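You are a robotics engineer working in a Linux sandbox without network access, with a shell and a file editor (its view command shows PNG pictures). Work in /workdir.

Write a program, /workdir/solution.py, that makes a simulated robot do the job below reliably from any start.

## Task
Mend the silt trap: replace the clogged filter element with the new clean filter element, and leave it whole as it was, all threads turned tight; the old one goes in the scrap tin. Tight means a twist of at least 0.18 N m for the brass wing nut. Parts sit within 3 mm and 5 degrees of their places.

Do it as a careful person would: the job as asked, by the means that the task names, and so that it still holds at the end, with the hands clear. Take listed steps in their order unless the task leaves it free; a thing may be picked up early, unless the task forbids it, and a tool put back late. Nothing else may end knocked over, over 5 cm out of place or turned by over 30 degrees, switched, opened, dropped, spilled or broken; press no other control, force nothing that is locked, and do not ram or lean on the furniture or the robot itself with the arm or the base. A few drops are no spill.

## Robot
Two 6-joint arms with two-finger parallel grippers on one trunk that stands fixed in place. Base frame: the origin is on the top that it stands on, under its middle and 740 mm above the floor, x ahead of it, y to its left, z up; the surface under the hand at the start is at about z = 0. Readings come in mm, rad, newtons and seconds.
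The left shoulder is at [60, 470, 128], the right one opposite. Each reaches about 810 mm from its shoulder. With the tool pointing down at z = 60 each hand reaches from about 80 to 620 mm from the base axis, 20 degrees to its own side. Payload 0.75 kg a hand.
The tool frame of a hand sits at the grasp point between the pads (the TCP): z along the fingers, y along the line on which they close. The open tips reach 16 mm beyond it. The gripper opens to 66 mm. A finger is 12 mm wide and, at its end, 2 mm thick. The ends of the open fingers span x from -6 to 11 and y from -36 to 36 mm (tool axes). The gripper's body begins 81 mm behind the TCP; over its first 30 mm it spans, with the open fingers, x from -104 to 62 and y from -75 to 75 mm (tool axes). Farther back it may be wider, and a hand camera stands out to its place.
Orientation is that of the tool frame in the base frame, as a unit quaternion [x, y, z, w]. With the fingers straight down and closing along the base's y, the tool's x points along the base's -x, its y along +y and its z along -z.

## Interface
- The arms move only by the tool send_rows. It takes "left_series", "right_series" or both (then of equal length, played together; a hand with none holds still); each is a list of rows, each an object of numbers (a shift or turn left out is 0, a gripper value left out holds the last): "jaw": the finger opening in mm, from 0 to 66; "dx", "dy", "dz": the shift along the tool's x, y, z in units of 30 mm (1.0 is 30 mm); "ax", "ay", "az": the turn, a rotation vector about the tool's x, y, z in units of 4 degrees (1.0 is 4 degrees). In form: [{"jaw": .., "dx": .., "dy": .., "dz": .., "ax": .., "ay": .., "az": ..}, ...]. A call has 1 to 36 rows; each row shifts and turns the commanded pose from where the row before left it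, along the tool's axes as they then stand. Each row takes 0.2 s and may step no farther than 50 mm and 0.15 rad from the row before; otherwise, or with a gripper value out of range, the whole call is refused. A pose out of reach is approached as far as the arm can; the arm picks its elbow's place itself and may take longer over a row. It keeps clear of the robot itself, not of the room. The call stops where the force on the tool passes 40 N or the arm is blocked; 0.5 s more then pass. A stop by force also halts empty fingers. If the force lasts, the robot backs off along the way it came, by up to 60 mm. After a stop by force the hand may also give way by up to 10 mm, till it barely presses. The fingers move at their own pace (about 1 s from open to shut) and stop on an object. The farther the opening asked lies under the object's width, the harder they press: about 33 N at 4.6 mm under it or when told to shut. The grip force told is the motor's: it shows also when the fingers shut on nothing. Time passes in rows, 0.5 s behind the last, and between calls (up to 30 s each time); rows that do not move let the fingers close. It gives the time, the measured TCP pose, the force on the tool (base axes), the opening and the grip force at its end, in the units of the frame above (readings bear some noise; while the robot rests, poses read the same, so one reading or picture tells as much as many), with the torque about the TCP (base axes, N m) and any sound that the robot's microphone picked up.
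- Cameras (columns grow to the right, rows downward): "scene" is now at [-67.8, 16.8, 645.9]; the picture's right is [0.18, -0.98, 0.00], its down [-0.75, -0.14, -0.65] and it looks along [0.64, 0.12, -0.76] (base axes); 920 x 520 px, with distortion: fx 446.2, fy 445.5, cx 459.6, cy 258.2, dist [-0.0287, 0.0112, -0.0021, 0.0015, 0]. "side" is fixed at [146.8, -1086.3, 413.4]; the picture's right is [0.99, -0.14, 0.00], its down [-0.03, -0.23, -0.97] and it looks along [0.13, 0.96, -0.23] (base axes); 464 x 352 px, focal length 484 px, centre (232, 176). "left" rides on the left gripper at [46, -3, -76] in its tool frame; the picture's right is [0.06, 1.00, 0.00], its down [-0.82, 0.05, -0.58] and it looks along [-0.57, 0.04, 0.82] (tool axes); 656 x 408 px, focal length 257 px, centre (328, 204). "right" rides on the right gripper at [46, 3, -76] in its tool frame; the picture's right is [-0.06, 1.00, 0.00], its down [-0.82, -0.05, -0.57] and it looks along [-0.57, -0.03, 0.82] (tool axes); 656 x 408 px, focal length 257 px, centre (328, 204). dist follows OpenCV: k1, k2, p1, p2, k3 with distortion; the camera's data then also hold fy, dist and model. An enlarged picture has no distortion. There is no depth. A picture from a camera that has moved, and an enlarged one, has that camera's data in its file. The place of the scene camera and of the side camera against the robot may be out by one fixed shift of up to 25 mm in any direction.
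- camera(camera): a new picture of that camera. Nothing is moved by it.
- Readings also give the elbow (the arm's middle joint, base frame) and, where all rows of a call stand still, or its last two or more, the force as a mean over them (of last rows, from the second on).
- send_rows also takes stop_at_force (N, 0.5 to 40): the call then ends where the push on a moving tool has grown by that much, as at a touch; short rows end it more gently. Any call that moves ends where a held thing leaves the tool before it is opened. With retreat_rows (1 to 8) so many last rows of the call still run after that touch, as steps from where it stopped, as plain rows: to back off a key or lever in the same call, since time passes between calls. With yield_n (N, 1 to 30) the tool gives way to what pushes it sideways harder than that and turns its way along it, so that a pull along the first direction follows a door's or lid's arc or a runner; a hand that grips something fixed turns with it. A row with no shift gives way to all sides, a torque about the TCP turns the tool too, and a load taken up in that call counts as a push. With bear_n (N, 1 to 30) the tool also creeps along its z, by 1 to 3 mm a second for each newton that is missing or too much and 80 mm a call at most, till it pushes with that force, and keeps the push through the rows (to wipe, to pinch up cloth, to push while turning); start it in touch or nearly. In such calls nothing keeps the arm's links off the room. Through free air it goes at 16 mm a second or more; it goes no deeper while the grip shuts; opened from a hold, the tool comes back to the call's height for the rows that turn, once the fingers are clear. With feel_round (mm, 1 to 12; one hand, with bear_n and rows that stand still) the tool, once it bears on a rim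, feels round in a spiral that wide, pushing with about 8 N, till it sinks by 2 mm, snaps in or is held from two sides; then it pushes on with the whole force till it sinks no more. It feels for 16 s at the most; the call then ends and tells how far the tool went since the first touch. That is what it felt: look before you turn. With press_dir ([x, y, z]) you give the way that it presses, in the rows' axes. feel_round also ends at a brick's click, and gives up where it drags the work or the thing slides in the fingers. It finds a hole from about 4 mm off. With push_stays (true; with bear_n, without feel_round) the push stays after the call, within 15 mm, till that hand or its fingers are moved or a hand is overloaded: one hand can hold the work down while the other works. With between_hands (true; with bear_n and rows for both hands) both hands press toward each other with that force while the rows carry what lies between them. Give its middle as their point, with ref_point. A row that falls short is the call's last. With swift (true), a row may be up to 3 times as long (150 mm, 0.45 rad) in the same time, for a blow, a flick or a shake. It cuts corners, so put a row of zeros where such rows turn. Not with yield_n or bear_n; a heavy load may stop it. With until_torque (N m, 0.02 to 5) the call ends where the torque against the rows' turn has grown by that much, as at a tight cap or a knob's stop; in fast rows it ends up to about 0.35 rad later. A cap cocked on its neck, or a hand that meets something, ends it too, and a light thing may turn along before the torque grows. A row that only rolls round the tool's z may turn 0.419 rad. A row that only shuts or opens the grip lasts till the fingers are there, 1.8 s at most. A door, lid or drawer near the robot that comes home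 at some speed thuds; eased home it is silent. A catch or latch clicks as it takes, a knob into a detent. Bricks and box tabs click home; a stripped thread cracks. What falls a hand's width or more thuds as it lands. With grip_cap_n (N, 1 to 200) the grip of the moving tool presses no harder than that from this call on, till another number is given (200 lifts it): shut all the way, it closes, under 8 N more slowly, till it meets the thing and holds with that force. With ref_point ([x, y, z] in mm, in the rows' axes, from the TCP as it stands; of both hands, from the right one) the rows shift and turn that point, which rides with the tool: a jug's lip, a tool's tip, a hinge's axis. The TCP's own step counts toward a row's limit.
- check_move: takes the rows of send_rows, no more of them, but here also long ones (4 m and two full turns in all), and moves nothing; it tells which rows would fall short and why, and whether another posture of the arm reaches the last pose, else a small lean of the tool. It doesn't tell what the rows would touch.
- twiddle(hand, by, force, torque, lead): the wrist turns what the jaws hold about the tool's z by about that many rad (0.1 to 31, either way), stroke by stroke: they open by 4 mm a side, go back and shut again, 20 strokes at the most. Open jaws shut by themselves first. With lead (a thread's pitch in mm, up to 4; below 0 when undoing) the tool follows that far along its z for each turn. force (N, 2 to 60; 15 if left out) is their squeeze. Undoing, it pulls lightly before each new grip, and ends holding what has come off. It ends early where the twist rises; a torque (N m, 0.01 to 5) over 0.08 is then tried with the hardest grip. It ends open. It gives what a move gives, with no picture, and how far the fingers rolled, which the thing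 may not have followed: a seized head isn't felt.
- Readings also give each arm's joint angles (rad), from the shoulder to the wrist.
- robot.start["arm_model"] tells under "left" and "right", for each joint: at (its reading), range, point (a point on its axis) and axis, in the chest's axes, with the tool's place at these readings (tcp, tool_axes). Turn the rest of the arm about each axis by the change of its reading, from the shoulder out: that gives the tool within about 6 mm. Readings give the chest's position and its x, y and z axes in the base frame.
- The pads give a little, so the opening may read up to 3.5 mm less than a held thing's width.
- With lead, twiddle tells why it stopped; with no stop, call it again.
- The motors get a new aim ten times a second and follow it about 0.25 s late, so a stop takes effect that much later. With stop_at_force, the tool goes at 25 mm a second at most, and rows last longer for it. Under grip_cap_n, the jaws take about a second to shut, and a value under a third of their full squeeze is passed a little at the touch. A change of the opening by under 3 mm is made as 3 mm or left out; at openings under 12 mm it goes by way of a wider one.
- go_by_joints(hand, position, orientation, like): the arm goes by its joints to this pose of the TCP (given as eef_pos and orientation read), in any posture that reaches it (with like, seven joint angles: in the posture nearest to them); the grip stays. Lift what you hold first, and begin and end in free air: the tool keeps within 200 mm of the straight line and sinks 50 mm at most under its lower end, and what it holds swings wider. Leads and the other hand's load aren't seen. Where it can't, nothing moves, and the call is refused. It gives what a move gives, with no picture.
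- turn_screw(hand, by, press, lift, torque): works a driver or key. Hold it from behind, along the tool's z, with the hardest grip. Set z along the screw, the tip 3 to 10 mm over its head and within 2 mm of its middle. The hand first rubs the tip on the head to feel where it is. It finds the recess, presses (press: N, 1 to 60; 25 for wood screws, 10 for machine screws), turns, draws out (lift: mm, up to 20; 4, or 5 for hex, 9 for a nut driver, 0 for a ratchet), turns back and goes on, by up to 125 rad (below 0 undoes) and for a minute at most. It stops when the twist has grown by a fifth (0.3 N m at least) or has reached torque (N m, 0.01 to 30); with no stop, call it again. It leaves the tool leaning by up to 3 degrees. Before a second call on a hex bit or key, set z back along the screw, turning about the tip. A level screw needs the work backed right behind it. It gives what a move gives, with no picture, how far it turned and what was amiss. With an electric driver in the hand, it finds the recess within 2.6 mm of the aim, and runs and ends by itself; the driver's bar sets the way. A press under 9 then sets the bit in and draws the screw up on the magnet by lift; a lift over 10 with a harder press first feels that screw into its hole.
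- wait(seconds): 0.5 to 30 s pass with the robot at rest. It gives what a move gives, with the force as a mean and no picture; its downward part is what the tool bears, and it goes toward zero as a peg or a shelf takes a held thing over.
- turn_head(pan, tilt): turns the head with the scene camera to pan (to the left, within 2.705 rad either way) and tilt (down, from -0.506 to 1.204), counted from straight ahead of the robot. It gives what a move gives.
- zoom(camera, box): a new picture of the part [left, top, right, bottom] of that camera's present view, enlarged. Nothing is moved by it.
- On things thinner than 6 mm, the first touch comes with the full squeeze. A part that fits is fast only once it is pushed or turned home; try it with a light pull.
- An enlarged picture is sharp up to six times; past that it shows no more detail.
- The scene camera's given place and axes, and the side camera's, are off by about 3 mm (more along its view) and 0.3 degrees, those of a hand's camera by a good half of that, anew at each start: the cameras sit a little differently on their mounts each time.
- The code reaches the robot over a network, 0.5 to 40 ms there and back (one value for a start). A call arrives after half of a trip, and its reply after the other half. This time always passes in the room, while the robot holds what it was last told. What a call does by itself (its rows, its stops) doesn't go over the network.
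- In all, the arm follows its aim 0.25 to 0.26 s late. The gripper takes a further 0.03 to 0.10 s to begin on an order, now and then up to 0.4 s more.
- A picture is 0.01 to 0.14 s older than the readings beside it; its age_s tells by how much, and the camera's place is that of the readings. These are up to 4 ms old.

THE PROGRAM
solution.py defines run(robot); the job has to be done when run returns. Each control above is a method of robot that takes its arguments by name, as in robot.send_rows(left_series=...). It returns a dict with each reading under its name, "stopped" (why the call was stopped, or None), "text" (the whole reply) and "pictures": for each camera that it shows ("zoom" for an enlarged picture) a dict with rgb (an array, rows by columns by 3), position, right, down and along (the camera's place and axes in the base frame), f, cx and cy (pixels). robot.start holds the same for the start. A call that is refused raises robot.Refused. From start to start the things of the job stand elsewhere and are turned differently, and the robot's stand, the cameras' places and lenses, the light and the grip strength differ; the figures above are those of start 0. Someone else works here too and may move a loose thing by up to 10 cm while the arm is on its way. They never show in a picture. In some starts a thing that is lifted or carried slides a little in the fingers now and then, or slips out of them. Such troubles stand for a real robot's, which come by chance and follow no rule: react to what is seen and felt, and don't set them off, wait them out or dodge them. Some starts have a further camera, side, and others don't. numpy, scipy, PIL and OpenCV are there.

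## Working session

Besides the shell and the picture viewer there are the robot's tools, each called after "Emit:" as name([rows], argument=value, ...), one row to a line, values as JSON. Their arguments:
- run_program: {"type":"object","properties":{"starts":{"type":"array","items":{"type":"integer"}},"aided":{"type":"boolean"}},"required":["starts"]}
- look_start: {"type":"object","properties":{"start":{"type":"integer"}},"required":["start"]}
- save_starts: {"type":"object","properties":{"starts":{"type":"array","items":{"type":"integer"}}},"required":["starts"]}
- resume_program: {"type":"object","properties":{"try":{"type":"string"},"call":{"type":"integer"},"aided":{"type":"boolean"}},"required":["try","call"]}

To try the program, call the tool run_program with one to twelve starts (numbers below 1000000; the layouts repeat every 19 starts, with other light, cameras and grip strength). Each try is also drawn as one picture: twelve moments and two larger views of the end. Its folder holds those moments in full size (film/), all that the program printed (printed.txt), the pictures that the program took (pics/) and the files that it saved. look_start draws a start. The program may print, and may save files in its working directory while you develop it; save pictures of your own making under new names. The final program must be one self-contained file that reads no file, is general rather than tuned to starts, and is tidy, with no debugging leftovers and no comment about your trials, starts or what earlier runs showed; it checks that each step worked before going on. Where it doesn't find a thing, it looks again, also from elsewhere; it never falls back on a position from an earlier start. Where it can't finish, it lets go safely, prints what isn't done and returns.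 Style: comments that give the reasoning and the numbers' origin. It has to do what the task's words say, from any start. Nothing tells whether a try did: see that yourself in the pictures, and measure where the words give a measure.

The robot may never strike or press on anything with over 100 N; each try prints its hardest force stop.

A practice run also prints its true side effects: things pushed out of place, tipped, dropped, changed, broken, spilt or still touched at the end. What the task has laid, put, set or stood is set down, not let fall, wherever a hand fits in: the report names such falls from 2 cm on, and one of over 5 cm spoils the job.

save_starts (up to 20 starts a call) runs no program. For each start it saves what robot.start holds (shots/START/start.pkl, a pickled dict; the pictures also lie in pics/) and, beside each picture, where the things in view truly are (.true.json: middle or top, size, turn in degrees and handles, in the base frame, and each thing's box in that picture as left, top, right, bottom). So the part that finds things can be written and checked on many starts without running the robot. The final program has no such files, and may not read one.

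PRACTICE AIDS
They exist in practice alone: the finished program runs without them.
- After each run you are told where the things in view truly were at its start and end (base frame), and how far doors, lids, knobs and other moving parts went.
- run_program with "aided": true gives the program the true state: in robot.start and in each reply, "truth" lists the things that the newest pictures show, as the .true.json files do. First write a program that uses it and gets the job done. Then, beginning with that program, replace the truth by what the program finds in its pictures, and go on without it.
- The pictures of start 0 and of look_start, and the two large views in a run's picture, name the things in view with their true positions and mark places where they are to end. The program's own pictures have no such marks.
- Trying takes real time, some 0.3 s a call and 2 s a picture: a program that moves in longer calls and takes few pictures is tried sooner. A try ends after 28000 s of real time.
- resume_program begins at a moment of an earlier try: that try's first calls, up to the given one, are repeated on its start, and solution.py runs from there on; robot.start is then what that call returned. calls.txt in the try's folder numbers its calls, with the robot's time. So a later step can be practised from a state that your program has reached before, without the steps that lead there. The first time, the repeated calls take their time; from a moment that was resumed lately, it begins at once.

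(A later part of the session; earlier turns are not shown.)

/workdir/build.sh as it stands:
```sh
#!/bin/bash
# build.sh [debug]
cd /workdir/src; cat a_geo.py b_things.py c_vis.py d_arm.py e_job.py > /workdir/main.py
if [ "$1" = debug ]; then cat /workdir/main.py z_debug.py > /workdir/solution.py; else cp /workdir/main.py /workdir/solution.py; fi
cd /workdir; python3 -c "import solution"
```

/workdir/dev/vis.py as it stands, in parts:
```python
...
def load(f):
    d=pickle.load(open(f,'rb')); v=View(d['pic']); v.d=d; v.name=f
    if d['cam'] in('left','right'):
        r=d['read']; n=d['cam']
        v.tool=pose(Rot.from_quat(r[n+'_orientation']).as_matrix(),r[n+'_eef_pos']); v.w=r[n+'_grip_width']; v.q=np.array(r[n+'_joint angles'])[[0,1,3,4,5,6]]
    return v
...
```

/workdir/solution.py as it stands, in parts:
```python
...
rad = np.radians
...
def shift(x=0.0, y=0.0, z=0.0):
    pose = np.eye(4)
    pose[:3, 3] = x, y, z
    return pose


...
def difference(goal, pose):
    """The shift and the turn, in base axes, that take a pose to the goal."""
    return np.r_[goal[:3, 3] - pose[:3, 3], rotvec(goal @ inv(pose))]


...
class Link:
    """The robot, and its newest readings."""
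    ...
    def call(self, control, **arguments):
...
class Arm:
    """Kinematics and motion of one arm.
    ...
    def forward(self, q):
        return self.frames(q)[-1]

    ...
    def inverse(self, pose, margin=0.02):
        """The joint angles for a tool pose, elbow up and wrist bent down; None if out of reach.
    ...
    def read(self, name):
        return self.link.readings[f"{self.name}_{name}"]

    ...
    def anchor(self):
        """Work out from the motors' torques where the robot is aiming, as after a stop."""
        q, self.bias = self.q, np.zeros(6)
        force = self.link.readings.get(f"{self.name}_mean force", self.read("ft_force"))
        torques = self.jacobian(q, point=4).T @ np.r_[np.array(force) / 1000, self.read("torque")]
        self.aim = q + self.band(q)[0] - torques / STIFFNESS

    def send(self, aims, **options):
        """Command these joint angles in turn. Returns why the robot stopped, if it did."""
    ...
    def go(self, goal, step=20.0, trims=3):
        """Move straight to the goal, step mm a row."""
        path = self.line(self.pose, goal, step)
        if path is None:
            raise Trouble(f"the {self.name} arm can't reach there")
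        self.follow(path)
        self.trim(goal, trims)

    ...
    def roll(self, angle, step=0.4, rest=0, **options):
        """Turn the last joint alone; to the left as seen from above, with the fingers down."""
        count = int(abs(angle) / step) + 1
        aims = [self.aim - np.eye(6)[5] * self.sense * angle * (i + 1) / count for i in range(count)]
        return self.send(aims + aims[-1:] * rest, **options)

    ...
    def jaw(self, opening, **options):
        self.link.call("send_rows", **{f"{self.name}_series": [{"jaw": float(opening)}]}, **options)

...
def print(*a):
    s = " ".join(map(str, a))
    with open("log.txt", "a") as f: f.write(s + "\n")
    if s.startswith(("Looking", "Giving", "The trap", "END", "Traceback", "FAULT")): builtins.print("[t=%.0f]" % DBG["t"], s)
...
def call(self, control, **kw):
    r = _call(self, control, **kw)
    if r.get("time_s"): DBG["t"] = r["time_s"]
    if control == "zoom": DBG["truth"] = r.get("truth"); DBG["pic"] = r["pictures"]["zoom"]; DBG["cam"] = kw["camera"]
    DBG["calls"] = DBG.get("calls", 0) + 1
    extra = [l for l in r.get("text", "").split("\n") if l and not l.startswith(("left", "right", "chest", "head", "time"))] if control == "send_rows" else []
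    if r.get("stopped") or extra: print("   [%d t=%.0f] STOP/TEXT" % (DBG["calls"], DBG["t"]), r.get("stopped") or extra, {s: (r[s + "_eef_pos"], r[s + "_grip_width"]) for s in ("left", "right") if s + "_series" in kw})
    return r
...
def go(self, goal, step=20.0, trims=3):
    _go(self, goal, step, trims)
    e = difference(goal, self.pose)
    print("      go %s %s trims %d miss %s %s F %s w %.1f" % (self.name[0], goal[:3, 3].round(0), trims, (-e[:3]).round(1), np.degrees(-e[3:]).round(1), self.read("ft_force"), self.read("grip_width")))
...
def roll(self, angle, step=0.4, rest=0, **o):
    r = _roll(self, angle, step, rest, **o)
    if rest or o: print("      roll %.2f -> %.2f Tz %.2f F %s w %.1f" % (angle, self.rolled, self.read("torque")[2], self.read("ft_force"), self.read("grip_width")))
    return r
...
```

View /workdir/pics/a.png

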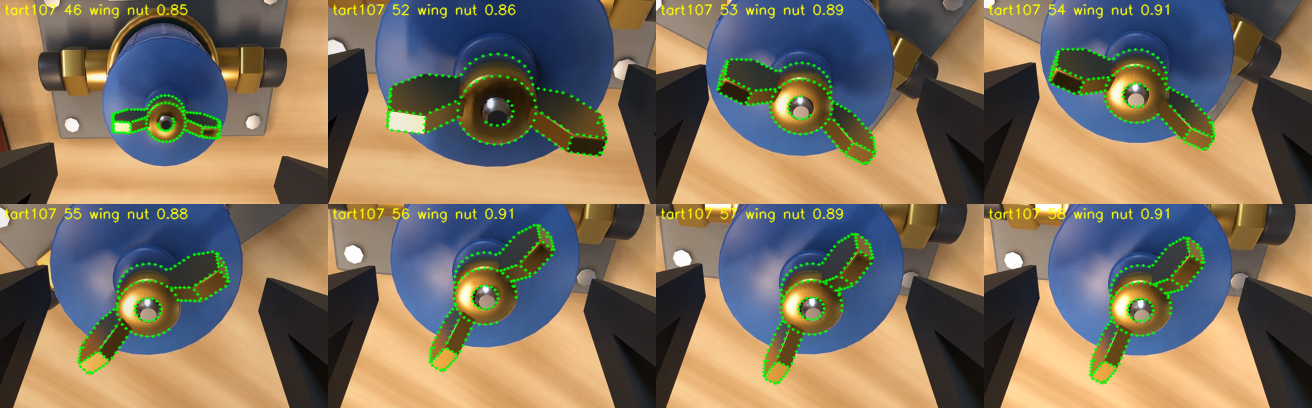

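```bash
cd /workdir && ls shots | tr '\n' ' '; cat > dev/x_r1.py <<'E'


import pickle
np.set_printoptions(suppress=True, precision=3, linewidth=200)
def run(robot):
    now = robot.start
    print(now["text"])
    robot.start = pickle.load(open("/workdir/shots/107/start.pkl", "rb"))
    link = Link(robot); arm = Arm(link, "left"); link.readings = now
    def show(tag):
        arm.anchor()
        print(tag, "pos", arm.read("eef_pos"), "F", arm.read("ft_force"), link.readings.get("left_mean force"), "T", arm.read("torque"), "aim-q", arm.aim - arm.q, "aim", arm.aim, arm.forward(arm.aim)[:3, 3])
    show("stop")
    for k in range(3):
        r = link.call("wait", seconds=1); show("wait")
    print(r["text"], list(r))
    for dz in (20, -20, 20, -20):
        goal = shift(z=dz) @ arm.pose; arm.bias[:] = 0
        arm.go(goal, step=8, trims=0); print(dz, -difference(goal, arm.pose)[:3], arm.inverse(goal) - arm.q)
E
./build.sh; cat dev/x_r1.py >> solution.py
```

```text
0 1 10 11 12 13 14 15 16 17 18 2 3 4 5 6 7 8 9 
```

Emit:
save_starts(starts=[101,107,108,110,111,112,113,114,115,116,117,118,119,120,121,122,123,124,125,126])

```text
shots/101: start.pkl, pics/000_scene.true.json, pics/000_right.true.json, pics/000_left.true.json, pics/000_side.true.json
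shots/107: start.pkl, pics/000_scene.true.json, pics/000_right.true.json, pics/000_left.true.json, pics/000_side.true.json
shots/108: start.pkl, pics/000_scene.true.json, pics/000_right.true.json, pics/000_left.true.json, pics/000_side.true.json
shots/110: start.pkl, pics/000_scene.true.json, pics/000_right.true.json, pics/000_left.true.json, pics/000_side.true.json
shots/111: start.pkl, pics/000_scene.true.json, pics/000_right.true.json, pics/000_left.true.json, pics/000_side.true.json
shots/112: start.pkl, pics/000_scene.true.json, pics/000_right.true.json, pics/000_left.true.json, pics/000_side.true.json
shots/113: start.pkl, pics/000_scene.true.json, pics/000_right.true.json, pics/000_left.true.json, pics/000_side.true.json
shots/114: start.pkl, pics/000_scene.true.json, pics/000_right.true.json, pics/000_left.true.json, pics/000_side.true.json
shots/115: start.pkl, pics/000_scene.true.json, pics/000_right.true.json, pics/000_left.true.json, pics/000_side.true.json
shots/116: start.pkl, pics/000_scene.true.json, pics/000_right.true.json, pics/000_left.true.json, pics/000_side.true.json
shots/117: start.pkl, pics/000_scene.true.json, pics/000_right.true.json, pics/000_left.true.json, pics/000_side.true.json
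shots/118: start.pkl, pics/000_scene.true.json, pics/000_right.true.json, pics/000_left.true.json, pics/000_side.true.json
shots/119: start.pkl, pics/000_scene.true.json, pics/000_right.true.json, pics/000_left.true.json, pics/000_side.true.json
shots/120: start.pkl, pics/000_scene.true.json, pics/000_right.true.json, pics/000_left.true.json, pics/000_side.true.json
shots/121: start.pkl, pics/000_scene.true.json, pics/000_right.true.json, pics/000_left.true.json, pics/000_side.true.json
shots/122: start.pkl, pics/000_scene.true.json, pics/000_right.true.json, pics/000_left.true.json, pics/000_side.true.json
shots/123: start.pkl, pics/000_scene.true.json, pics/000_right.true.json, pics/000_left.true.json, pics/000_side.true.json
shots/124: start.pkl, pics/000_scene.true.json, pics/000_right.true.json, pics/000_left.true.json, pics/000_side.true.json
shots/125: start.pkl, pics/000_scene.true.json, pics/000_right.true.json, pics/000_left.true.json, pics/000_side.true.json
shots/126: start.pkl, pics/000_scene.true.json, pics/000_right.true.json, pics/000_left.true.json, pics/000_side.true.json
```

Emit:
resume_program(try="026_start107", call=165)

```text
start 107: the program ran to its end; ended at 314 s after 7 calls; force stops 0; side effects: none; picture: runs/028_start107/film.png
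truly, at the start (base frame, mm): clean filter element middle [288.0, 256.0, 38.0], turned -30.0 degrees; silt trap bowl middle [285.0, 30.0, 90.0], turned -90.0 degrees; brass wing nut middle [285.0, 30.0, 141.0], turned -90.0 degrees; scrap tin top [320.0, -160.0, 13.0], turned -90.0 degrees; scrap tin middle [320.0, -160.0, 24.0], turned -90.0 degrees; silt trap head middle [285.0, 30.0, 80.0], turned -90.0 degrees; silt trap board middle [340.0, 50.0, 5.0], turned -90.0 degrees; silt trap leaflet middle [677.0, 39.0, 133.0], turned -85.0 degrees; jar of marmalade middle [610.0, -450.0, 170.0], turned 170.0 degrees
truly, at the end (base frame, mm): clean filter element middle [288.0, 256.0, 38.0], turned -30.0 degrees; silt trap bowl middle [285.0, 30.0, 90.0], turned -90.0 degrees; brass wing nut middle [285.0, 30.0, 147.0], turned 88.0 degrees; scrap tin top [320.0, -160.0, 13.0], turned -90.0 degrees; silt trap head middle [285.0, 30.0, 80.0], turned -90.0 degrees; silt trap board middle [340.0, 50.0, 5.0], turned -90.0 degrees; scrap tin middle [320.0, -160.0, 24.0], turned -90.0 degrees; jar of marmalade middle [610.0, -450.0, 170.0], turned 170.0 degrees; uncapped honey frame middle [600.0, -695.0, 220.0], turned 0.0 degrees; silt trap leaflet middle [677.0, 39.0, 133.0], turned -85.0 degrees; jar of rosella jam middle [710.0, -450.0, 170.0], turned 170.0 degrees
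head pan, tilt: [0.0, 1.049]
stopped in row 5 (left hand): the held thing left the tool; the commanded pose is now the measured one
stop pos [295.5, 36.0, 215.2] F [0.0, 2.4, -1.5] None T [0.13, 0.12, -0.03] aim-q [ 0.003 -0.026 -0.009 -0.001 -0.002  0.001] aim [ 1.099  0.528  0.796 -0.059  1.822  0.984] [293.894  36.145 230.802]
wait pos [295.4, 36.3, 215.1] F [-5.7, 11.6, -6.5] [-3.87, 7.5, -4.79] T [-0.19, -0.11, 0.01] aim-q [ 0.    -0.021 -0.01   0.     0.003 -0.001] aim [ 1.096  0.534  0.795 -0.059  1.828  0.982] [294.844  37.391 228.533]
wait pos [295.5, 36.2, 215.3] F [-5.1, 8.8, -5.1] [-5.2, 9.94, -5.94] T [-0.15, -0.11, 0.01] aim-q [-0.    -0.02  -0.011  0.     0.002 -0.001] aim [ 1.096  0.535  0.793 -0.059  1.829  0.982] [295.081  37.13  228.149]
wait pos [295.5, 36.1, 215.5] F [-4.3, 8.3, -4.6] [-4.3, 8.63, -5.08] T [-0.13, -0.1, 0.01] aim-q [ 0.    -0.02  -0.01   0.     0.002 -0.001] aim [ 1.097  0.535  0.792 -0.058  1.829  0.982] [294.804  36.865 228.398]
time_s: 307.1
left_eef_pos: [295.5, 36.1, 215.5]
left_orientation: [0.05, 0.998, 0.033, 0.014]
left_ft_force: [-4.3, 8.3, -4.6]
left_mean force: [-4.3, 8.63, -5.08]
left_torque: [-0.13, -0.1, 0.01]
left_grip_width: 0.0
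left_grasp_force: 18.0
left_joint angles: [1.096, 0.555, 0.0, 0.803, -0.058, 1.827, 0.983]
left_elbow: [154.9, 284.1, 351.9]
right_eef_pos: [292.1, -446.4, 253.7]
right_orientation: [0.003, 1.0, -0.013, 0.0]
right_ft_force: [0.2, -0.6, -0.4]
right_mean force: [0.08, -0.12, 0.23]
right_torque: [0.02, 0.02, -0.02]
right_grip_width: 66.0
right_grasp_force: 0.1
right_joint angles: [0.124, -0.41, 0.0, 1.894, -0.026, 1.663, 0.127]
right_elbow: [-4.0, -478.0, 427.1]
chest position: [-0.0, -0.1, 127.8]
chest axes: [[1.0, 0.0, 0.0], [0.0, 1.0, 0.0], [0.0, 0.0, 1.0]]
head pan, tilt: [0.0, 1.049] ['stopped', 'text', 'time_s', 'left_eef_pos', 'left_orientation', 'left_ft_force', 'left_mean force', 'left_torque', 'left_grip_width', 'left_grasp_force', 'left_joint angles', 'left_elbow', 'right_eef_pos', 'right_orientation', 'right_ft_force', 'right_mean force', 'right_torque', 'right_grip_width', 'right_grasp_force', 'right_joint angles', 'right_elbow', 'chest position', 'chest axes', 'head pan, tilt', 'pictures']
20 [-0.381  0.384 -1.176] [-0.     0.001 -0.006 -0.001  0.001  0.   ]
-20 [ 0.591 -1.351 -3.908] [ 0.    -0.007 -0.002 -0.001  0.006  0.004]
20 [-0.219  0.711 -0.011] [ 0.     0.002 -0.004  0.    -0.    -0.003]
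-20 [-0.089  0.387 -2.56 ] [-0.     0.003 -0.014  0.001  0.009  0.001]
```

```bash
cd /workdir && sed -n '250,260p' runs/026_start107/calls.txt; ls runs/026_start107 | grep -v fit; python3 - <<'E'
import pickle, glob, numpy as np
np.set_printoptions(precision=2, suppress=True)
for f in sorted(glob.glob('shots/*/start.pkl'), key=lambda f:int(f.split('/')[1])):
    s = pickle.load(open(f,'rb')); n=int(f.split('/')[1])
    print(n, n%19, s['left_eef_pos'], s['right_eef_pos'], np.array(s['left_orientation']), s['left_grip_width'])
E
```

```text
250 435.2 s send_rows
251 435.2 s zoom
252 436.8 s send_rows
253 438.0 s send_rows
254 439.5 s send_rows
255 440.6 s send_rows
256 443.4 s send_rows
257 444.1 s send_rows
258 445.2 s send_rows
259 445.2 s zoom
260 447.5 s send_rows
calls.txt
film
film.png
log.txt
pics
printed.txt
solution.py
0 0 [308.6, 175.0, 275.6] [285.3, -53.0, 274.0] [ 0.  1.  0. -0.] 65.9
1 1 [338.7, 245.9, 276.3] [278.6, -78.9, 275.0] [ 0.  1.  0. -0.] 66.0
2 2 [286.9, 43.6, 274.3] [304.0, -181.8, 276.5] [ 0.    1.    0.01 -0.  ] 65.9
3 3 [328.7, 134.1, 274.8] [316.0, -160.2, 275.5] [ 0.  1.  0. -0.] 65.9
4 4 [278.4, 82.3, 274.6] [289.0, -204.9, 276.2] [ 0.    1.    0.01 -0.  ] 65.9
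5 5 [335.8, 114.9, 274.8] [296.1, -194.4, 298.9] [ 0.  1.  0. -0.] 65.9
6 6 [283.3, 64.1, 273.9] [322.0, -267.7, 275.7] [ 0.    1.    0.01 -0.  ] 65.9
7 7 [292.3, 200.6, 276.2] [281.4, -72.1, 274.3] [ 0.  1.  0. -0.] 65.9
8 8 [277.4, 85.4, 274.8] [326.6, -137.6, 274.8] [ 0.    1.    0.01 -0.  ] 66.0
9 9 [279.0, 79.9, 275.2] [304.2, -182.2, 274.9] [ 0.    1.    0.01 -0.  ] 66.0
10 10 [313.9, 165.3, 274.8] [329.2, -131.5, 274.7] [ 0.    1.    0.01 -0.  ] 66.1
11 11 [308.7, 175.0, 306.0] [283.0, -63.8, 274.5] [ 0.  1.  0. -0.] 66.0
12 12 [296.3, 194.2, 276.2] [275.3, -91.2, 274.8] [ 0.  1.  0. -0.] 65.9
13 13 [287.9, 40.6, 273.6] [295.6, -194.8, 276.1] [ 0.    1.    0.01 -0.  ] 66.1
14 14 [277.9, 83.3, 274.4] [293.7, -197.5, 275.9] [ 0.    1.    0.01 -0.  ] 66.1
15 15 [302.4, 185.3, 276.2] [282.4, -67.2, 274.1] [ 0.  1.  0. -0.] 66.0
16 16 [285.9, 50.3, 273.9] [333.1, -294.6, 306.6] [ 0.    1.    0.01 -0.  ] 66.0
17 17 [336.4, 248.8, 275.9] [281.1, -72.5, 274.6] [ 0.  1.  0. -0.] 65.9
18 18 [288.4, 34.2, 274.7] [298.1, -191.6, 275.7] [ 0.    1.    0.01 -0.  ] 66.0
101 6 [287.6, 42.9, 274.0] [274.1, -224.9, 332.9] [ 0.    1.    0.01 -0.  ] 66.0
107 12 [316.2, 161.0, 276.0] [332.4, -123.5, 274.7] [ 0.  1.  0. -0.] 66.0
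108 13 [283.7, 61.2, 274.3] [309.4, -282.1, 339.6] [ 0.    1.    0.01 -0.  ] 66.0
110 15 [316.4, 159.7, 275.9] [328.7, -132.1, 274.6] [ 0.  1.  0. -0.] 66.1
111 16 [282.1, 67.9, 273.7] [334.6, -251.2, 276.5] [ 0.    1.    0.01 -0.  ] 66.0
112 17 [310.1, 171.5, 275.2] [288.2, -37.5, 274.3] [ 0.  1.  0. -0.] 66.0
113 18 [285.9, 51.8, 274.9] [296.5, -194.4, 275.9] [ 0.    1.    0.01 -0.  ] 66.0
114 0 [290.5, 202.9, 275.4] [283.1, -64.4, 274.6] [ 0.  1.  0. -0.] 65.9
115 1 [291.6, 201.8, 275.8] [285.0, -52.3, 274.4] [ 0.  1.  0. -0.] 66.0
116 2 [285.5, 51.7, 274.6] [295.1, -195.3, 276.6] [ 0.    1.    0.01 -0.  ] 65.9
117 3 [315.1, 162.5, 274.8] [327.9, -132.9, 275.3] [ 0.    1.    0.01 -0.  ] 66.0
118 4 [277.7, 85.5, 275.1] [288.2, -206.8, 324.5] [ 0.  1.  0. -0.] 66.0
119 5 [286.0, 50.8, 274.5] [310.3, -171.4, 275.5] [ 0.    1.    0.01 -0.  ] 65.9
120 6 [284.7, 57.9, 274.0] [296.5, -194.0, 275.5] [ 0.    1.    0.01 -0.  ] 66.0
121 7 [316.2, 160.7, 275.4] [335.7, -113.9, 274.2] [ 0.  1.  0. -0.] 65.9
122 8 [329.6, 130.3, 274.9] [311.9, -168.3, 275.6] [ 0.    1.    0.01 -0.  ] 65.9
123 9 [280.0, 76.8, 275.0] [310.8, -170.8, 275.1] [ 0.    1.    0.01 -0.  ] 65.9
124 10 [302.6, 184.9, 275.3] [327.1, -136.8, 274.4] [ 0.  1.  0. -0.] 66.0
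125 11 [299.1, 190.6, 276.2] [280.4, -74.9, 274.8] [ 0.  1.  0. -0.] 66.0
126 12 [318.0, 157.0, 275.8] [270.7, -103.0, 295.9] [ 0.  1.  0. -0.] 66.0
```

```bash
cd /workdir && cat > dev/x_r2.py <<'E'


import pickle
np.set_printoptions(suppress=True, precision=3, linewidth=200)
def run(robot):
    now = robot.start
    robot.start = pickle.load(open("/workdir/shots/107/start.pkl", "rb"))
    link = Link(robot); arm = Arm(link, "left"); link.readings = now; arm.anchor()
    def truth():
        r = link.call("zoom", camera="left", box=[100., 50., 556., 358.])
        return [(t["name"][-4:], t["centre"], t["yaw"], t["tilt"]) for t in r["truth"] if "centre" in t and t["name"][-4:] in (" nut", "head", "bowl")]
    print(arm.read("grip_width"), arm.rolled, truth())
    for k in range(14):
        r = link.call("send_rows", left_series=[{"az": -0.12 / rad(4)}, {}, {}])
        print("%.2f" % arm.rolled, arm.read("torque"), arm.read("ft_force"), arm.read("grip_width"), r["text"].split("\n")[-1][:80] if r["stopped"] else "", truth() if k > 4 else "")
E
./build.sh; cat dev/x_r2.py >> solution.py
```

```text
(no output)
```

Emit:
resume_program(try="026_start107", call=255, aided=true)

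```text
start 107: the program ran to its end; ended at 458 s after 24 calls; force stops 0; side effects: sf nut is still touched; picture: runs/029_start107/film.png
truly, at the start (base frame, mm): clean filter element middle [288.0, 256.0, 38.0], turned -30.0 degrees; silt trap bowl middle [285.0, 30.0, 90.0], turned -90.0 degrees; brass wing nut middle [285.0, 30.0, 141.0], turned -90.0 degrees; scrap tin top [320.0, -160.0, 13.0], turned -90.0 degrees; scrap tin middle [320.0, -160.0, 24.0], turned -90.0 degrees; silt trap head middle [285.0, 30.0, 80.0], turned -90.0 degrees; silt trap board middle [340.0, 50.0, 5.0], turned -90.0 degrees; silt trap leaflet middle [677.0, 39.0, 133.0], turned -85.0 degrees; jar of marmalade middle [610.0, -450.0, 170.0], turned 170.0 degrees
truly, at the end (base frame, mm): clean filter element middle [288.0, 256.0, 38.0], turned -30.0 degrees; silt trap bowl middle [283.0, 27.0, 90.0], turned -87.0 degrees; brass wing nut middle [283.0, 27.0, 147.0], turned 93.0 degrees; scrap tin top [320.0, -160.0, 13.0], turned -90.0 degrees; silt trap head middle [283.0, 27.0, 80.0], turned -87.0 degrees; silt trap board middle [340.0, 50.0, 5.0], turned -90.0 degrees; scrap tin middle [320.0, -160.0, 24.0], turned -90.0 degrees; jar of marmalade middle [610.0, -450.0, 170.0], turned 170.0 degrees; silt trap leaflet middle [677.0, 39.0, 133.0], turned -85.0 degrees; uncapped honey frame middle [600.0, -695.0, 220.0], turned 0.0 degrees; jar of rosella jam middle [710.0, -450.0, 170.0], turned 170.0 degrees
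26.5 -0.635 [('bowl', [285.0, 30.0, 90.0], -90.0, 0), (' nut', [285.0, 30.0, 147.0], 85.0, 0), ('head', [285.0, 30.0, 80.0], -90.0, 0)]
-0.52 [0.24, 0.05, 0.02] [3.2, -7.5, 1.4] 26.5  
-0.40 [-0.29, -0.03, -0.04] [-0.8, 4.2, -3.5] 26.5  
-0.28 [0.26, 0.11, -0.03] [4.3, -8.0, 2.4] 26.5  
-0.16 [0.24, 0.05, -0.03] [5.6, -10.9, 4.6] 26.5  
-0.04 [-0.18, -0.06, -0.05] [1.7, -2.7, 0.1] 26.5  
0.08 [-0.04, 0.04, -0.01] [1.6, -4.5, -0.9] 26.5  [('bowl', [285.0, 30.0, 90.0], -90.0, 0), (' nut', [285.0, 30.0, 147.0], 85.0, 0), ('head', [285.0, 30.0, 80.0], -90.0, 0)]
0.20 [-0.23, -0.13, -0.04] [0.2, 0.6, -2.2] 26.5  [('bowl', [285.0, 30.0, 90.0], -90.0, 0), (' nut', [285.0, 30.0, 147.0], 85.0, 0), ('head', [285.0, 30.0, 80.0], -90.0, 0)]
0.32 [0.25, 0.06, -0.04] [2.3, -8.3, 3.5] 26.5  [('bowl', [285.0, 30.0, 90.0], -90.0, 0), (' nut', [285.0, 30.0, 147.0], 89.0, 0), ('head', [285.0, 30.0, 80.0], -90.0, 0)]
0.39 [-0.24, -0.04, -0.72] [1.7, -0.9, -1.5] 28.6  [('bowl', [285.0, 30.0, 90.0], -90.0, 0), (' nut', [285.0, 30.0, 147.0], 90.0, 0), ('head', [285.0, 30.0, 80.0], -90.0, 0)]
0.47 [0.08, -0.07, -1.29] [3.7, -2.3, 3.4] 32.0  [('bowl', [285.0, 30.0, 90.0], -90.0, 0), (' nut', [285.0, 30.0, 147.0], 91.0, 0), ('head', [285.0, 30.0, 80.0], -90.0, 0)]
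0.65 [-0.02, -0.06, -0.6] [-2.9, 4.4, 2.0] 34.2  [('bowl', [283.0, 28.0, 90.0], -88.0, 0), (' nut', [283.0, 28.0, 147.0], 92.0, 0), ('head', [283.0, 28.0, 80.0], -88.0, 0)]
0.76 [0.19, -0.17, -0.65] [-2.2, -0.9, 5.5] 34.9  [('bowl', [283.0, 28.0, 90.0], -88.0, 0), (' nut', [283.0, 28.0, 147.0], 93.0, 0), ('head', [283.0, 28.0, 80.0], -88.0, 0)]
0.89 [0.44, -0.02, -0.37] [-3.8, -0.9, 4.9] 35.0  [('bowl', [283.0, 27.0, 90.0], -88.0, 0), (' nut', [283.0, 27.0, 147.0], 93.0, 0), ('head', [283.0, 27.0, 80.0], -87.0, 0)]
1.02 [-0.09, 0.05, -0.31] [-10.2, 11.0, -0.5] 33.5  [('bowl', [283.0, 27.0, 90.0], -87.0, 0), (' nut', [283.0, 27.0, 147.0], 93.0, 0), ('head', [283.0, 27.0, 80.0], -87.0, 0)]
```

```bash
cd /workdir && cat > dev/x_r3.py <<'E'


import pickle
np.set_printoptions(suppress=True, precision=3, linewidth=200)
def run(robot):
    now = robot.start
    robot.start = pickle.load(open("/workdir/shots/107/start.pkl", "rb"))
    link = Link(robot); arm = Arm(link, "left"); link.readings = now; arm.anchor()
    def truth():
        r = link.call("zoom", camera="left", box=[100., 50., 556., 358.])
        return [(t["name"][-4:], t["centre"], t["yaw"], t["tilt"]) for t in r["truth"] if "centre" in t and t["name"][-4:] in (" nut", "head")]
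    def turn_by(a, n):
        for k in range(n):
            r = link.call("send_rows", left_series=[{"az": -a / rad(4)}, {}, {}])
            print("%.2f" % arm.rolled, arm.read("torque")[2], arm.read("grip_width"), truth())
            if abs(arm.read("torque")[2]) > 0.4: return
    link.call("send_rows", left_series=[{"az": 0.35 / rad(4)}] * 2 + [{}, {}])
    turn_by(-0.2, 7)
    link.call("send_rows", left_series=[{"az": -0.35 / rad(4)}] * 6 + [{}, {}])
    turn_by(0.15, 12)
E
./build.sh; cat dev/x_r3.py >> solution.py
```

```text
(no output)
```

Emit:
resume_program(try="026_start107", call=255, aided=true)

```text
start 107: the program ran to its end; ended at 466 s after 40 calls; force stops 0; side effects: none; picture: runs/030_start107/film.png
truly, at the start (base frame, mm): clean filter element middle [288.0, 256.0, 38.0], turned -30.0 degrees; silt trap bowl middle [285.0, 30.0, 90.0], turned -90.0 degrees; brass wing nut middle [285.0, 30.0, 141.0], turned -90.0 degrees; scrap tin top [320.0, -160.0, 13.0], turned -90.0 degrees; scrap tin middle [320.0, -160.0, 24.0], turned -90.0 degrees; silt trap head middle [285.0, 30.0, 80.0], turned -90.0 degrees; silt trap board middle [340.0, 50.0, 5.0], turned -90.0 degrees; silt trap leaflet middle [677.0, 39.0, 133.0], turned -85.0 degrees; jar of marmalade middle [610.0, -450.0, 170.0], turned 170.0 degrees
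truly, at the end (base frame, mm): clean filter element middle [288.0, 256.0, 38.0], turned -30.0 degrees; silt trap bowl middle [285.0, 30.0, 90.0], turned -90.0 degrees; brass wing nut middle [285.0, 30.0, 147.0], turned 138.0 degrees; scrap tin top [320.0, -160.0, 13.0], turned -90.0 degrees; silt trap head middle [285.0, 30.0, 80.0], turned -90.0 degrees; silt trap board middle [340.0, 50.0, 5.0], turned -90.0 degrees; scrap tin middle [320.0, -160.0, 24.0], turned -90.0 degrees; jar of marmalade middle [610.0, -450.0, 170.0], turned 170.0 degrees; silt trap leaflet middle [677.0, 39.0, 133.0], turned -85.0 degrees; uncapped honey frame middle [600.0, -695.0, 220.0], turned 0.0 degrees; jar of rosella jam middle [710.0, -450.0, 170.0], turned 170.0 degrees
-1.53 0.07 26.9 [(' nut', [285.0, 30.0, 147.0], 79.0, 0), ('head', [285.0, 30.0, 80.0], -90.0, 0)]
-1.74 -0.01 26.9 [(' nut', [285.0, 30.0, 147.0], 69.0, 0), ('head', [285.0, 30.0, 80.0], -90.0, 0)]
-1.93 0.07 26.9 [(' nut', [285.0, 30.0, 147.0], 58.0, 0), ('head', [285.0, 30.0, 80.0], -90.0, 0)]
-2.13 0.04 26.9 [(' nut', [285.0, 30.0, 147.0], 46.0, 0), ('head', [285.0, 30.0, 80.0], -90.0, 0)]
-2.33 0.08 26.9 [(' nut', [285.0, 30.0, 147.0], 35.0, 0), ('head', [285.0, 30.0, 80.0], -90.0, 0)]
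-2.53 0.03 26.7 [(' nut', [285.0, 30.0, 147.0], 23.0, 0), ('head', [285.0, 30.0, 80.0], -90.0, 0)]
-2.73 0.1 26.7 [(' nut', [285.0, 30.0, 147.0], 12.0, 0), ('head', [285.0, 30.0, 80.0], -90.0, 0)]
-0.50 -0.1 26.9 [(' nut', [285.0, 30.0, 147.0], 44.0, 0), ('head', [285.0, 30.0, 80.0], -90.0, 0)]
-0.35 -0.07 26.9 [(' nut', [285.0, 30.0, 147.0], 53.0, 0), ('head', [285.0, 30.0, 80.0], -90.0, 0)]
-0.20 -0.04 26.9 [(' nut', [285.0, 30.0, 147.0], 61.0, 0), ('head', [285.0, 30.0, 80.0], -90.0, 0)]
-0.05 -0.07 26.9 [(' nut', [285.0, 30.0, 147.0], 69.0, 0), ('head', [285.0, 30.0, 80.0], -90.0, 0)]
0.10 -0.1 26.9 [(' nut', [285.0, 30.0, 147.0], 77.0, 0), ('head', [285.0, 30.0, 80.0], -90.0, 0)]
0.26 -0.04 26.7 [(' nut', [285.0, 30.0, 147.0], 86.0, 0), ('head', [285.0, 30.0, 80.0], -90.0, 0)]
0.41 -0.03 26.5 [(' nut', [285.0, 30.0, 147.0], 94.0, 0), ('head', [285.0, 30.0, 80.0], -90.0, 0)]
0.56 -0.04 26.5 [(' nut', [285.0, 30.0, 147.0], 103.0, 0), ('head', [285.0, 30.0, 80.0], -90.0, 0)]
0.70 -0.03 26.5 [(' nut', [285.0, 30.0, 147.0], 111.0, 0), ('head', [285.0, 30.0, 80.0], -90.0, 0)]
0.85 -0.03 26.5 [(' nut', [285.0, 30.0, 147.0], 120.0, 0), ('head', [285.0, 30.0, 80.0], -90.0, 0)]
1.00 -0.04 26.5 [(' nut', [285.0, 30.0, 147.0], 129.0, 0), ('head', [285.0, 30.0, 80.0], -90.0, 0)]
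1.15 0.01 26.5 [(' nut', [285.0, 30.0, 147.0], 138.0, 0), ('head', [285.0, 30.0, 80.0], -90.0, 0)]
```

```bash
cd /workdir && sed -n '47,56p;217,227p' runs/026_start107/calls.txt | tr '\n' ';'; cat > dev/x_r4.py <<'E'


import pickle
np.set_printoptions(suppress=True, precision=3, linewidth=200)
def run(robot):
    now = robot.start
    robot.start = pickle.load(open("/workdir/shots/107/start.pkl", "rb"))
    link = Link(robot); arm = Arm(link, "left"); link.readings = now
    link.call("wait", seconds=1); arm.anchor()
    print(arm.read("grip_width"), arm.read("eef_pos"))
    if now["time_s"] < 200:
        arm.jaw(27, grip_cap_n=25); arm.roll(0.6)
        for k in range(22):
            arm.roll(0.04, rest=2); print("%.2f %.2f" % (arm.rolled, arm.read("torque")[2]), end="; ")
        return
    arm.jaw(0, grip_cap_n=25)
    def check():
        aim = arm.aim; arm.anchor(); a = arm.aim; link.call("wait", seconds=1); arm.anchor()
        print(arm.read("eef_pos"), arm.read("grip_width"), link.readings["left_mean force"], "estimate - tracked", (arm.forward(a) - arm.forward(aim))[:3, 3], (arm.forward(arm.aim) - arm.forward(aim))[:3, 3]); arm.aim = aim
    base = arm.forward(arm.aim)
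    for dz in (0, 6, 12, 18, 24, 12, 0, -6, -12):
        arm.send([arm.inverse(shift(z=dz) @ base)] * 2); print(dz, end=" "); check()
E
./build.sh; cat dev/x_r4.py >> solution.py
```

```text
47 111.4 s send_rows;48 111.4 s zoom;49 113.0 s send_rows;50 114.3 s send_rows;51 115.8 s send_rows;52 118.4 s send_rows;53 119.1 s send_rows;54 120.2 s send_rows;55 120.2 s zoom;56 122.4 s send_rows;217 379.1 s send_rows;218 379.2 s zoom;219 384.8 s send_rows;220 386.1 s send_rows;221 387.2 s send_rows;222 388.4 s send_rows;223 390.0 s send_rows;224 391.9 s send_rows;225 393.3 s send_rows;226 394.8 s send_rows;227 395.9 s send_rows;
```

Emit:
resume_program(try="026_start107", call=51)

```text
start 107: the program ran to its end; ended at 144 s after 25 calls; force stops 0; side effects: sf nut is still touched; picture: runs/031_start107/film.png
truly, at the start (base frame, mm): clean filter element middle [288.0, 256.0, 38.0], turned -30.0 degrees; silt trap bowl middle [285.0, 30.0, 90.0], turned -90.0 degrees; brass wing nut middle [285.0, 30.0, 141.0], turned -90.0 degrees; scrap tin top [320.0, -160.0, 13.0], turned -90.0 degrees; scrap tin middle [320.0, -160.0, 24.0], turned -90.0 degrees; silt trap head middle [285.0, 30.0, 80.0], turned -90.0 degrees; silt trap board middle [340.0, 50.0, 5.0], turned -90.0 degrees; silt trap leaflet middle [677.0, 39.0, 133.0], turned -85.0 degrees; jar of marmalade middle [610.0, -450.0, 170.0], turned 170.0 degrees
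truly, at the end (base frame, mm): clean filter element middle [288.0, 256.0, 38.0], turned -30.0 degrees; silt trap bowl middle [285.0, 30.0, 90.0], turned -90.0 degrees; brass wing nut middle [285.0, 30.0, 141.0], turned -61.0 degrees; scrap tin top [320.0, -160.0, 13.0], turned -90.0 degrees; silt trap head middle [285.0, 30.0, 80.0], turned -90.0 degrees; silt trap board middle [340.0, 50.0, 5.0], turned -90.0 degrees; scrap tin middle [320.0, -160.0, 24.0], turned -90.0 degrees; jar of marmalade middle [610.0, -450.0, 170.0], turned 170.0 degrees; silt trap leaflet middle [677.0, 39.0, 133.0], turned -85.0 degrees; uncapped honey frame middle [600.0, -695.0, 220.0], turned 0.0 degrees; jar of rosella jam middle [710.0, -450.0, 170.0], turned 170.0 degrees
27.0 [292.8, 35.0, 153.0]
0.08 -0.06; 0.13 0.00; 0.16 -0.05; 0.20 -0.02; 0.24 -0.05; 0.29 -0.03; 0.32 -0.07; 0.36 -0.08; 0.40 -0.12; 0.43 -0.13; 0.48 -0.05; 0.52 -0.08; 0.56 -0.06; 0.60 -0.08; 0.64 -0.08; 0.68 -0.06; 0.72 -0.03; 0.76 -0.10; 0.80 -0.09; 0.84 -0.07; 0.88 -0.08; 0.92 -0.05;
```

Emit:
resume_program(try="026_start107", call=222)

```text
start 107: the program ran to its end; ended at 414 s after 20 calls; force stops 0; side effects: sf head is still touched; picture: runs/032_start107/film.png
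truly, at the start (base frame, mm): clean filter element middle [288.0, 256.0, 38.0], turned -30.0 degrees; silt trap bowl middle [285.0, 30.0, 90.0], turned -90.0 degrees; brass wing nut middle [285.0, 30.0, 141.0], turned -90.0 degrees; scrap tin top [320.0, -160.0, 13.0], turned -90.0 degrees; scrap tin middle [320.0, -160.0, 24.0], turned -90.0 degrees; silt trap head middle [285.0, 30.0, 80.0], turned -90.0 degrees; silt trap board middle [340.0, 50.0, 5.0], turned -90.0 degrees; silt trap leaflet middle [677.0, 39.0, 133.0], turned -85.0 degrees; jar of marmalade middle [610.0, -450.0, 170.0], turned 170.0 degrees
truly, at the end (base frame, mm): clean filter element middle [288.0, 256.0, 38.0], turned -30.0 degrees; silt trap bowl middle [285.0, 30.0, 90.0], turned -90.0 degrees; brass wing nut middle [285.0, 30.0, 147.0], turned 85.0 degrees; scrap tin top [320.0, -160.0, 13.0], turned -90.0 degrees; silt trap head middle [285.0, 30.0, 80.0], turned -90.0 degrees; silt trap board middle [340.0, 50.0, 5.0], turned -90.0 degrees; scrap tin middle [320.0, -160.0, 24.0], turned -90.0 degrees; jar of marmalade middle [610.0, -450.0, 170.0], turned 170.0 degrees; silt trap leaflet middle [677.0, 39.0, 133.0], turned -85.0 degrees; uncapped honey frame middle [600.0, -695.0, 220.0], turned 0.0 degrees; jar of rosella jam middle [710.0, -450.0, 170.0], turned 170.0 degrees
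66.0 [295.3, 34.5, 153.9]
0 [295.7, 34.9, 154.1] 42.7 [-3.11, 5.91, -0.48] estimate - tracked [-0.322  0.287 -9.909] [-0.317  0.365 -9.908]
6 [295.7, 34.8, 154.3] 42.7 [-1.96, 4.9, -3.16] estimate - tracked [-1.777 -1.868 -4.143] [-0.458 -0.631 -6.051]
12 [295.7, 34.7, 160.7] 42.7 [-5.33, 9.85, -9.74] estimate - tracked [ 0.557 -0.727  7.261] [ 0.391 -0.63   5.869]
18 [295.7, 34.3, 166.1] 41.7 [-2.15, 4.45, -6.37] estimate - tracked [0.115 0.943 0.809] [-0.456  0.522  0.836]
24 [295.1, 32.6, 176.2] 0.0 [4.47, -9.24, 4.9] estimate - tracked [0. 0. 0.] [-0.86  -0.164  0.648]
12 [295.4, 33.1, 165.0] 0.0 [6.59, -13.02, 5.12] estimate - tracked [-1.369 -0.483 -1.327] [-0.557 -0.151 -0.526]
0 [295.3, 33.6, 165.0] 0.0 [6.28, -12.5, 13.69] estimate - tracked [ -0.369   1.469 -13.202] [ -0.785   1.125 -12.311]
-6 [295.1, 33.9, 165.3] 0.0 [4.84, -9.58, 17.81] estimate - tracked [ -0.829   1.992 -19.228] [ -1.229   1.822 -20.445]
-12 [295.1, 34.1, 165.3] 0.0 [3.26, -8.08, 20.98] estimate - tracked [ -0.833   3.494 -25.887] [ -0.675   3.252 -24.666]
```

```bash
cd /workdir && for r in runs/026_start10{0,2,3,4,5,6,9} runs/022_start{3,8,15,17}; do awk '/STOP.TEXT.*torque/{if(!s){print substr($0,1,170)}; s=1} s&&/go [lr]/{n++; if(n<=3) print substr($0,1,90)}' $r/log.txt; done
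```

```text
   [590 t=1045] STOP/TEXT stopped in row 27 (right hand): the torque grew by the amount asked; the commanded pose is now the measured one {'right': ([286.5, -70.6, 154.5]
      go r [289. -72. 193.] trims 0 miss [ 0.1 -0.8 -5.4] [-0.4  0.1 -0. ] F [0.0, -0.1, -
      go r [289. -73. 250.] trims 0 miss [-0.7 -2.4  0.2] [-0.1 -0.   0. ] F [-8.9, -14.5,
      go r [ 290. -446.  250.] trims 0 miss [ 2.3  1.6 -0.4] [-0.3  0.3  0.3] F [3.1, 1.8,
   [554 t=967] STOP/TEXT stopped in row 27 (left hand): the torque grew by the amount asked; the commanded pose is now the measured one {'left': ([286.3, 33.2, 153.6], 26
      go l [290.  32. 194.] trims 0 miss [ 0.6  0.2 -3.8] [0.7 0.2 0.2] F [-0.6, -0.2, -0.
      go l [291.  32. 250.] trims 0 miss [ 0.7  0.  -2.2] [ 0.6 -0.1  0.3] F [-6.1, 12.2, 
      go l [290. 446. 250.] trims 0 miss [-3.1 -1.3  0.6] [ 0.5 -0.   0.1] F [0.7, 0.2, -0
   [586 t=1030] STOP/TEXT stopped in row 20 (right hand): the torque grew by the amount asked; the commanded pose is now the measured one {'right': ([288.2, -27.9, 155.9]
      go r [294. -22. 191.] trims 0 miss [-0.2  0.7 -3.5] [-0.7  0.1 -0. ] F [-1.4, -5.2, 
      go r [294. -21. 246.] trims 0 miss [-0.9 -1.3  2.9] [-0.   0.  -0.1] F [-2.6, -4.5, 
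      go r [ 290. -447.  250.] trims 0 miss [-0.4  3.1  0.9] [-0.4  0.1 -0. ] F [2.3, 0.1,
   [585 t=988] STOP/TEXT stopped in row 28 (right hand): the torque grew by the amount asked; the commanded pose is now the measured one {'right': ([286.6, -66.5, 156.1],
      go r [286. -69. 194.] trims 0 miss [-0.4 -0.8 -2.1] [ 0.  -0.   0.1] F [-4.1, -5.8, 
      go r [285. -69. 250.] trims 0 miss [-0.2 -1.3 -4.5] [-0.4  0.2  0.3] F [-5.3, -12.0,
      go r [ 290. -446.  250.] trims 0 miss [ 0.9  1.1 -1.1] [-0.3  0.2  0. ] F [-1.4, 0.3
   [577 t=1005] STOP/TEXT stopped in row 11 (left hand): the torque grew by the amount asked; the commanded pose is now the measured one {'left': ([284.0, 29.3, 158.8], 2
      go l [283.  29. 195.] trims 0 miss [ 0.9  0.1 -6.5] [0.5 0.1 0.1] F [7.3, -11.1, 4.7
      go l [284.  30. 250.] trims 0 miss [ 0.3  2.1 -0.4] [ 0.2 -0.1  0.2] F [-0.6, 1.3, -
      go l [290. 446. 250.] trims 0 miss [-1.5 -1.  -1.1] [ 0.3  0.1 -0. ] F [1.1, -0.4, -
   [606 t=1052] STOP/TEXT stopped in row 11 (left hand): the torque grew by the amount asked; the commanded pose is now the measured one {'left': ([286.3, 29.2, 158.8], 2
      go l [289.  29. 196.] trims 0 miss [ 0.2  1.1 -4.2] [0.8 0.3 0.3] F [-4.3, 7.1, -6.0
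      go l [289.  30. 250.] trims 0 miss [ 1.1 -0.4 -4. ] [0.7 0.2 0.4] F [-4.6, 11.1, -8.
      go l [290. 446. 250.] trims 0 miss [-4.3 -0.7  1.3] [0.7 0.2 0.1] F [0.3, -1.5, -1.5
   [554 t=978] STOP/TEXT stopped in row 27 (right hand): the torque grew by the amount asked; the commanded pose is now the measured one {'right': ([288.5, -72.5, 154.9],
      go r [290. -72. 194.] trims 0 miss [-0.9 -1.  -4.5] [-0.5  0.3  0. ] F [1.3, 0.7, -0
      go r [289. -73. 250.] trims 0 miss [-0.1  0.4 -4.1] [-0.5  0.2  0.2] F [4.5, 7.7, 4.
      go r [ 290. -446.  250.] trims 0 miss [2.4 1.1 0.1] [-0.3  0.5  0.1] F [2.3, 0.5, 1.
   [631 t=1113] STOP/TEXT stopped in row 11 (left hand): the torque grew by the amount asked; the commanded pose is now the measured one {'left': ([286.2, 30.5, 155.8], 2
      go l [287.  26. 194.] trims 0 miss [ 0.8 -0.1 -5.9] [1.  0.3 0. ] F [-1.6, 4.1, -3.7
      go l [287.  25. 250.] trims 0 miss [ 0.7 -0.  -1.2] [ 0.3 -0.   0.2] F [-8.3, 16.2, 
      go l [290. 446. 250.] trims 0 miss [-0.6 -1.6  0.6] [0.5 0.  0.2] F [1.4, -2.0, -0.4
   [563 t=1023] STOP/TEXT stopped in row 20 (right hand): the torque grew by the amount asked; the commanded pose is now the measured one {'right': ([288.4, -27.5, 155.9]
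      go r [291. -21. 196.] trims 0 miss [-1.5  1.4 -2.9] [-0.6  0.1  0. ] F [-1.9, -4.2, 
      go r [290. -19. 245.] trims 0 miss [-1.9  0.8  4.8] [ 0.5 -0.2  0. ] F [-2.9, -6.1, 
      go r [ 290. -447.  250.] trims 0 miss [-1.3  2.4  0.4] [-0.3  0.   0.4] F [1.9, 1.2,
   [598 t=1076] STOP/TEXT stopped in row 10 (left hand): the torque grew by the amount asked; the commanded pose is now the measured one {'left': ([285.6, 27.9, 156.5], 2
      go l [283.  29. 194.] trims 0 miss [ 0.1 -0.9 -4.5] [0.7 0.3 0.2] F [0.5, 0.3, -2.4]
      go l [283.  29. 250.] trims 0 miss [ 0.  -0.4 -1.7] [0.2 0.1 0.2] F [5.7, -9.4, 5.6]
      go l [290. 446. 250.] trims 0 miss [-1.2 -1.2  0.2] [ 0.5  0.3 -0.1] F [0.5, -1.3, -
   [568 t=1004] STOP/TEXT stopped in row 27 (left hand): the torque grew by the amount asked; the commanded pose is now the measured one {'left': ([288.0, 39.1, 154.6], 2
      go l [292.  29. 195.] trims 0 miss [-0.7  1.4 -1.7] [0.2 0.2 0.1] F [-3.7, 5.5, -2.9
      go l [292.  30. 250.] trims 0 miss [ 1.   0.7 -2.1] [0.2 0.1 0.1] F [-4.5, 10.7, -7.
      go l [290. 447. 250.] trims 0 miss [-0.8  0.5 -1.5] [0.2 0.3 0.1] F [1.4, 0.5, 0.3] 
```

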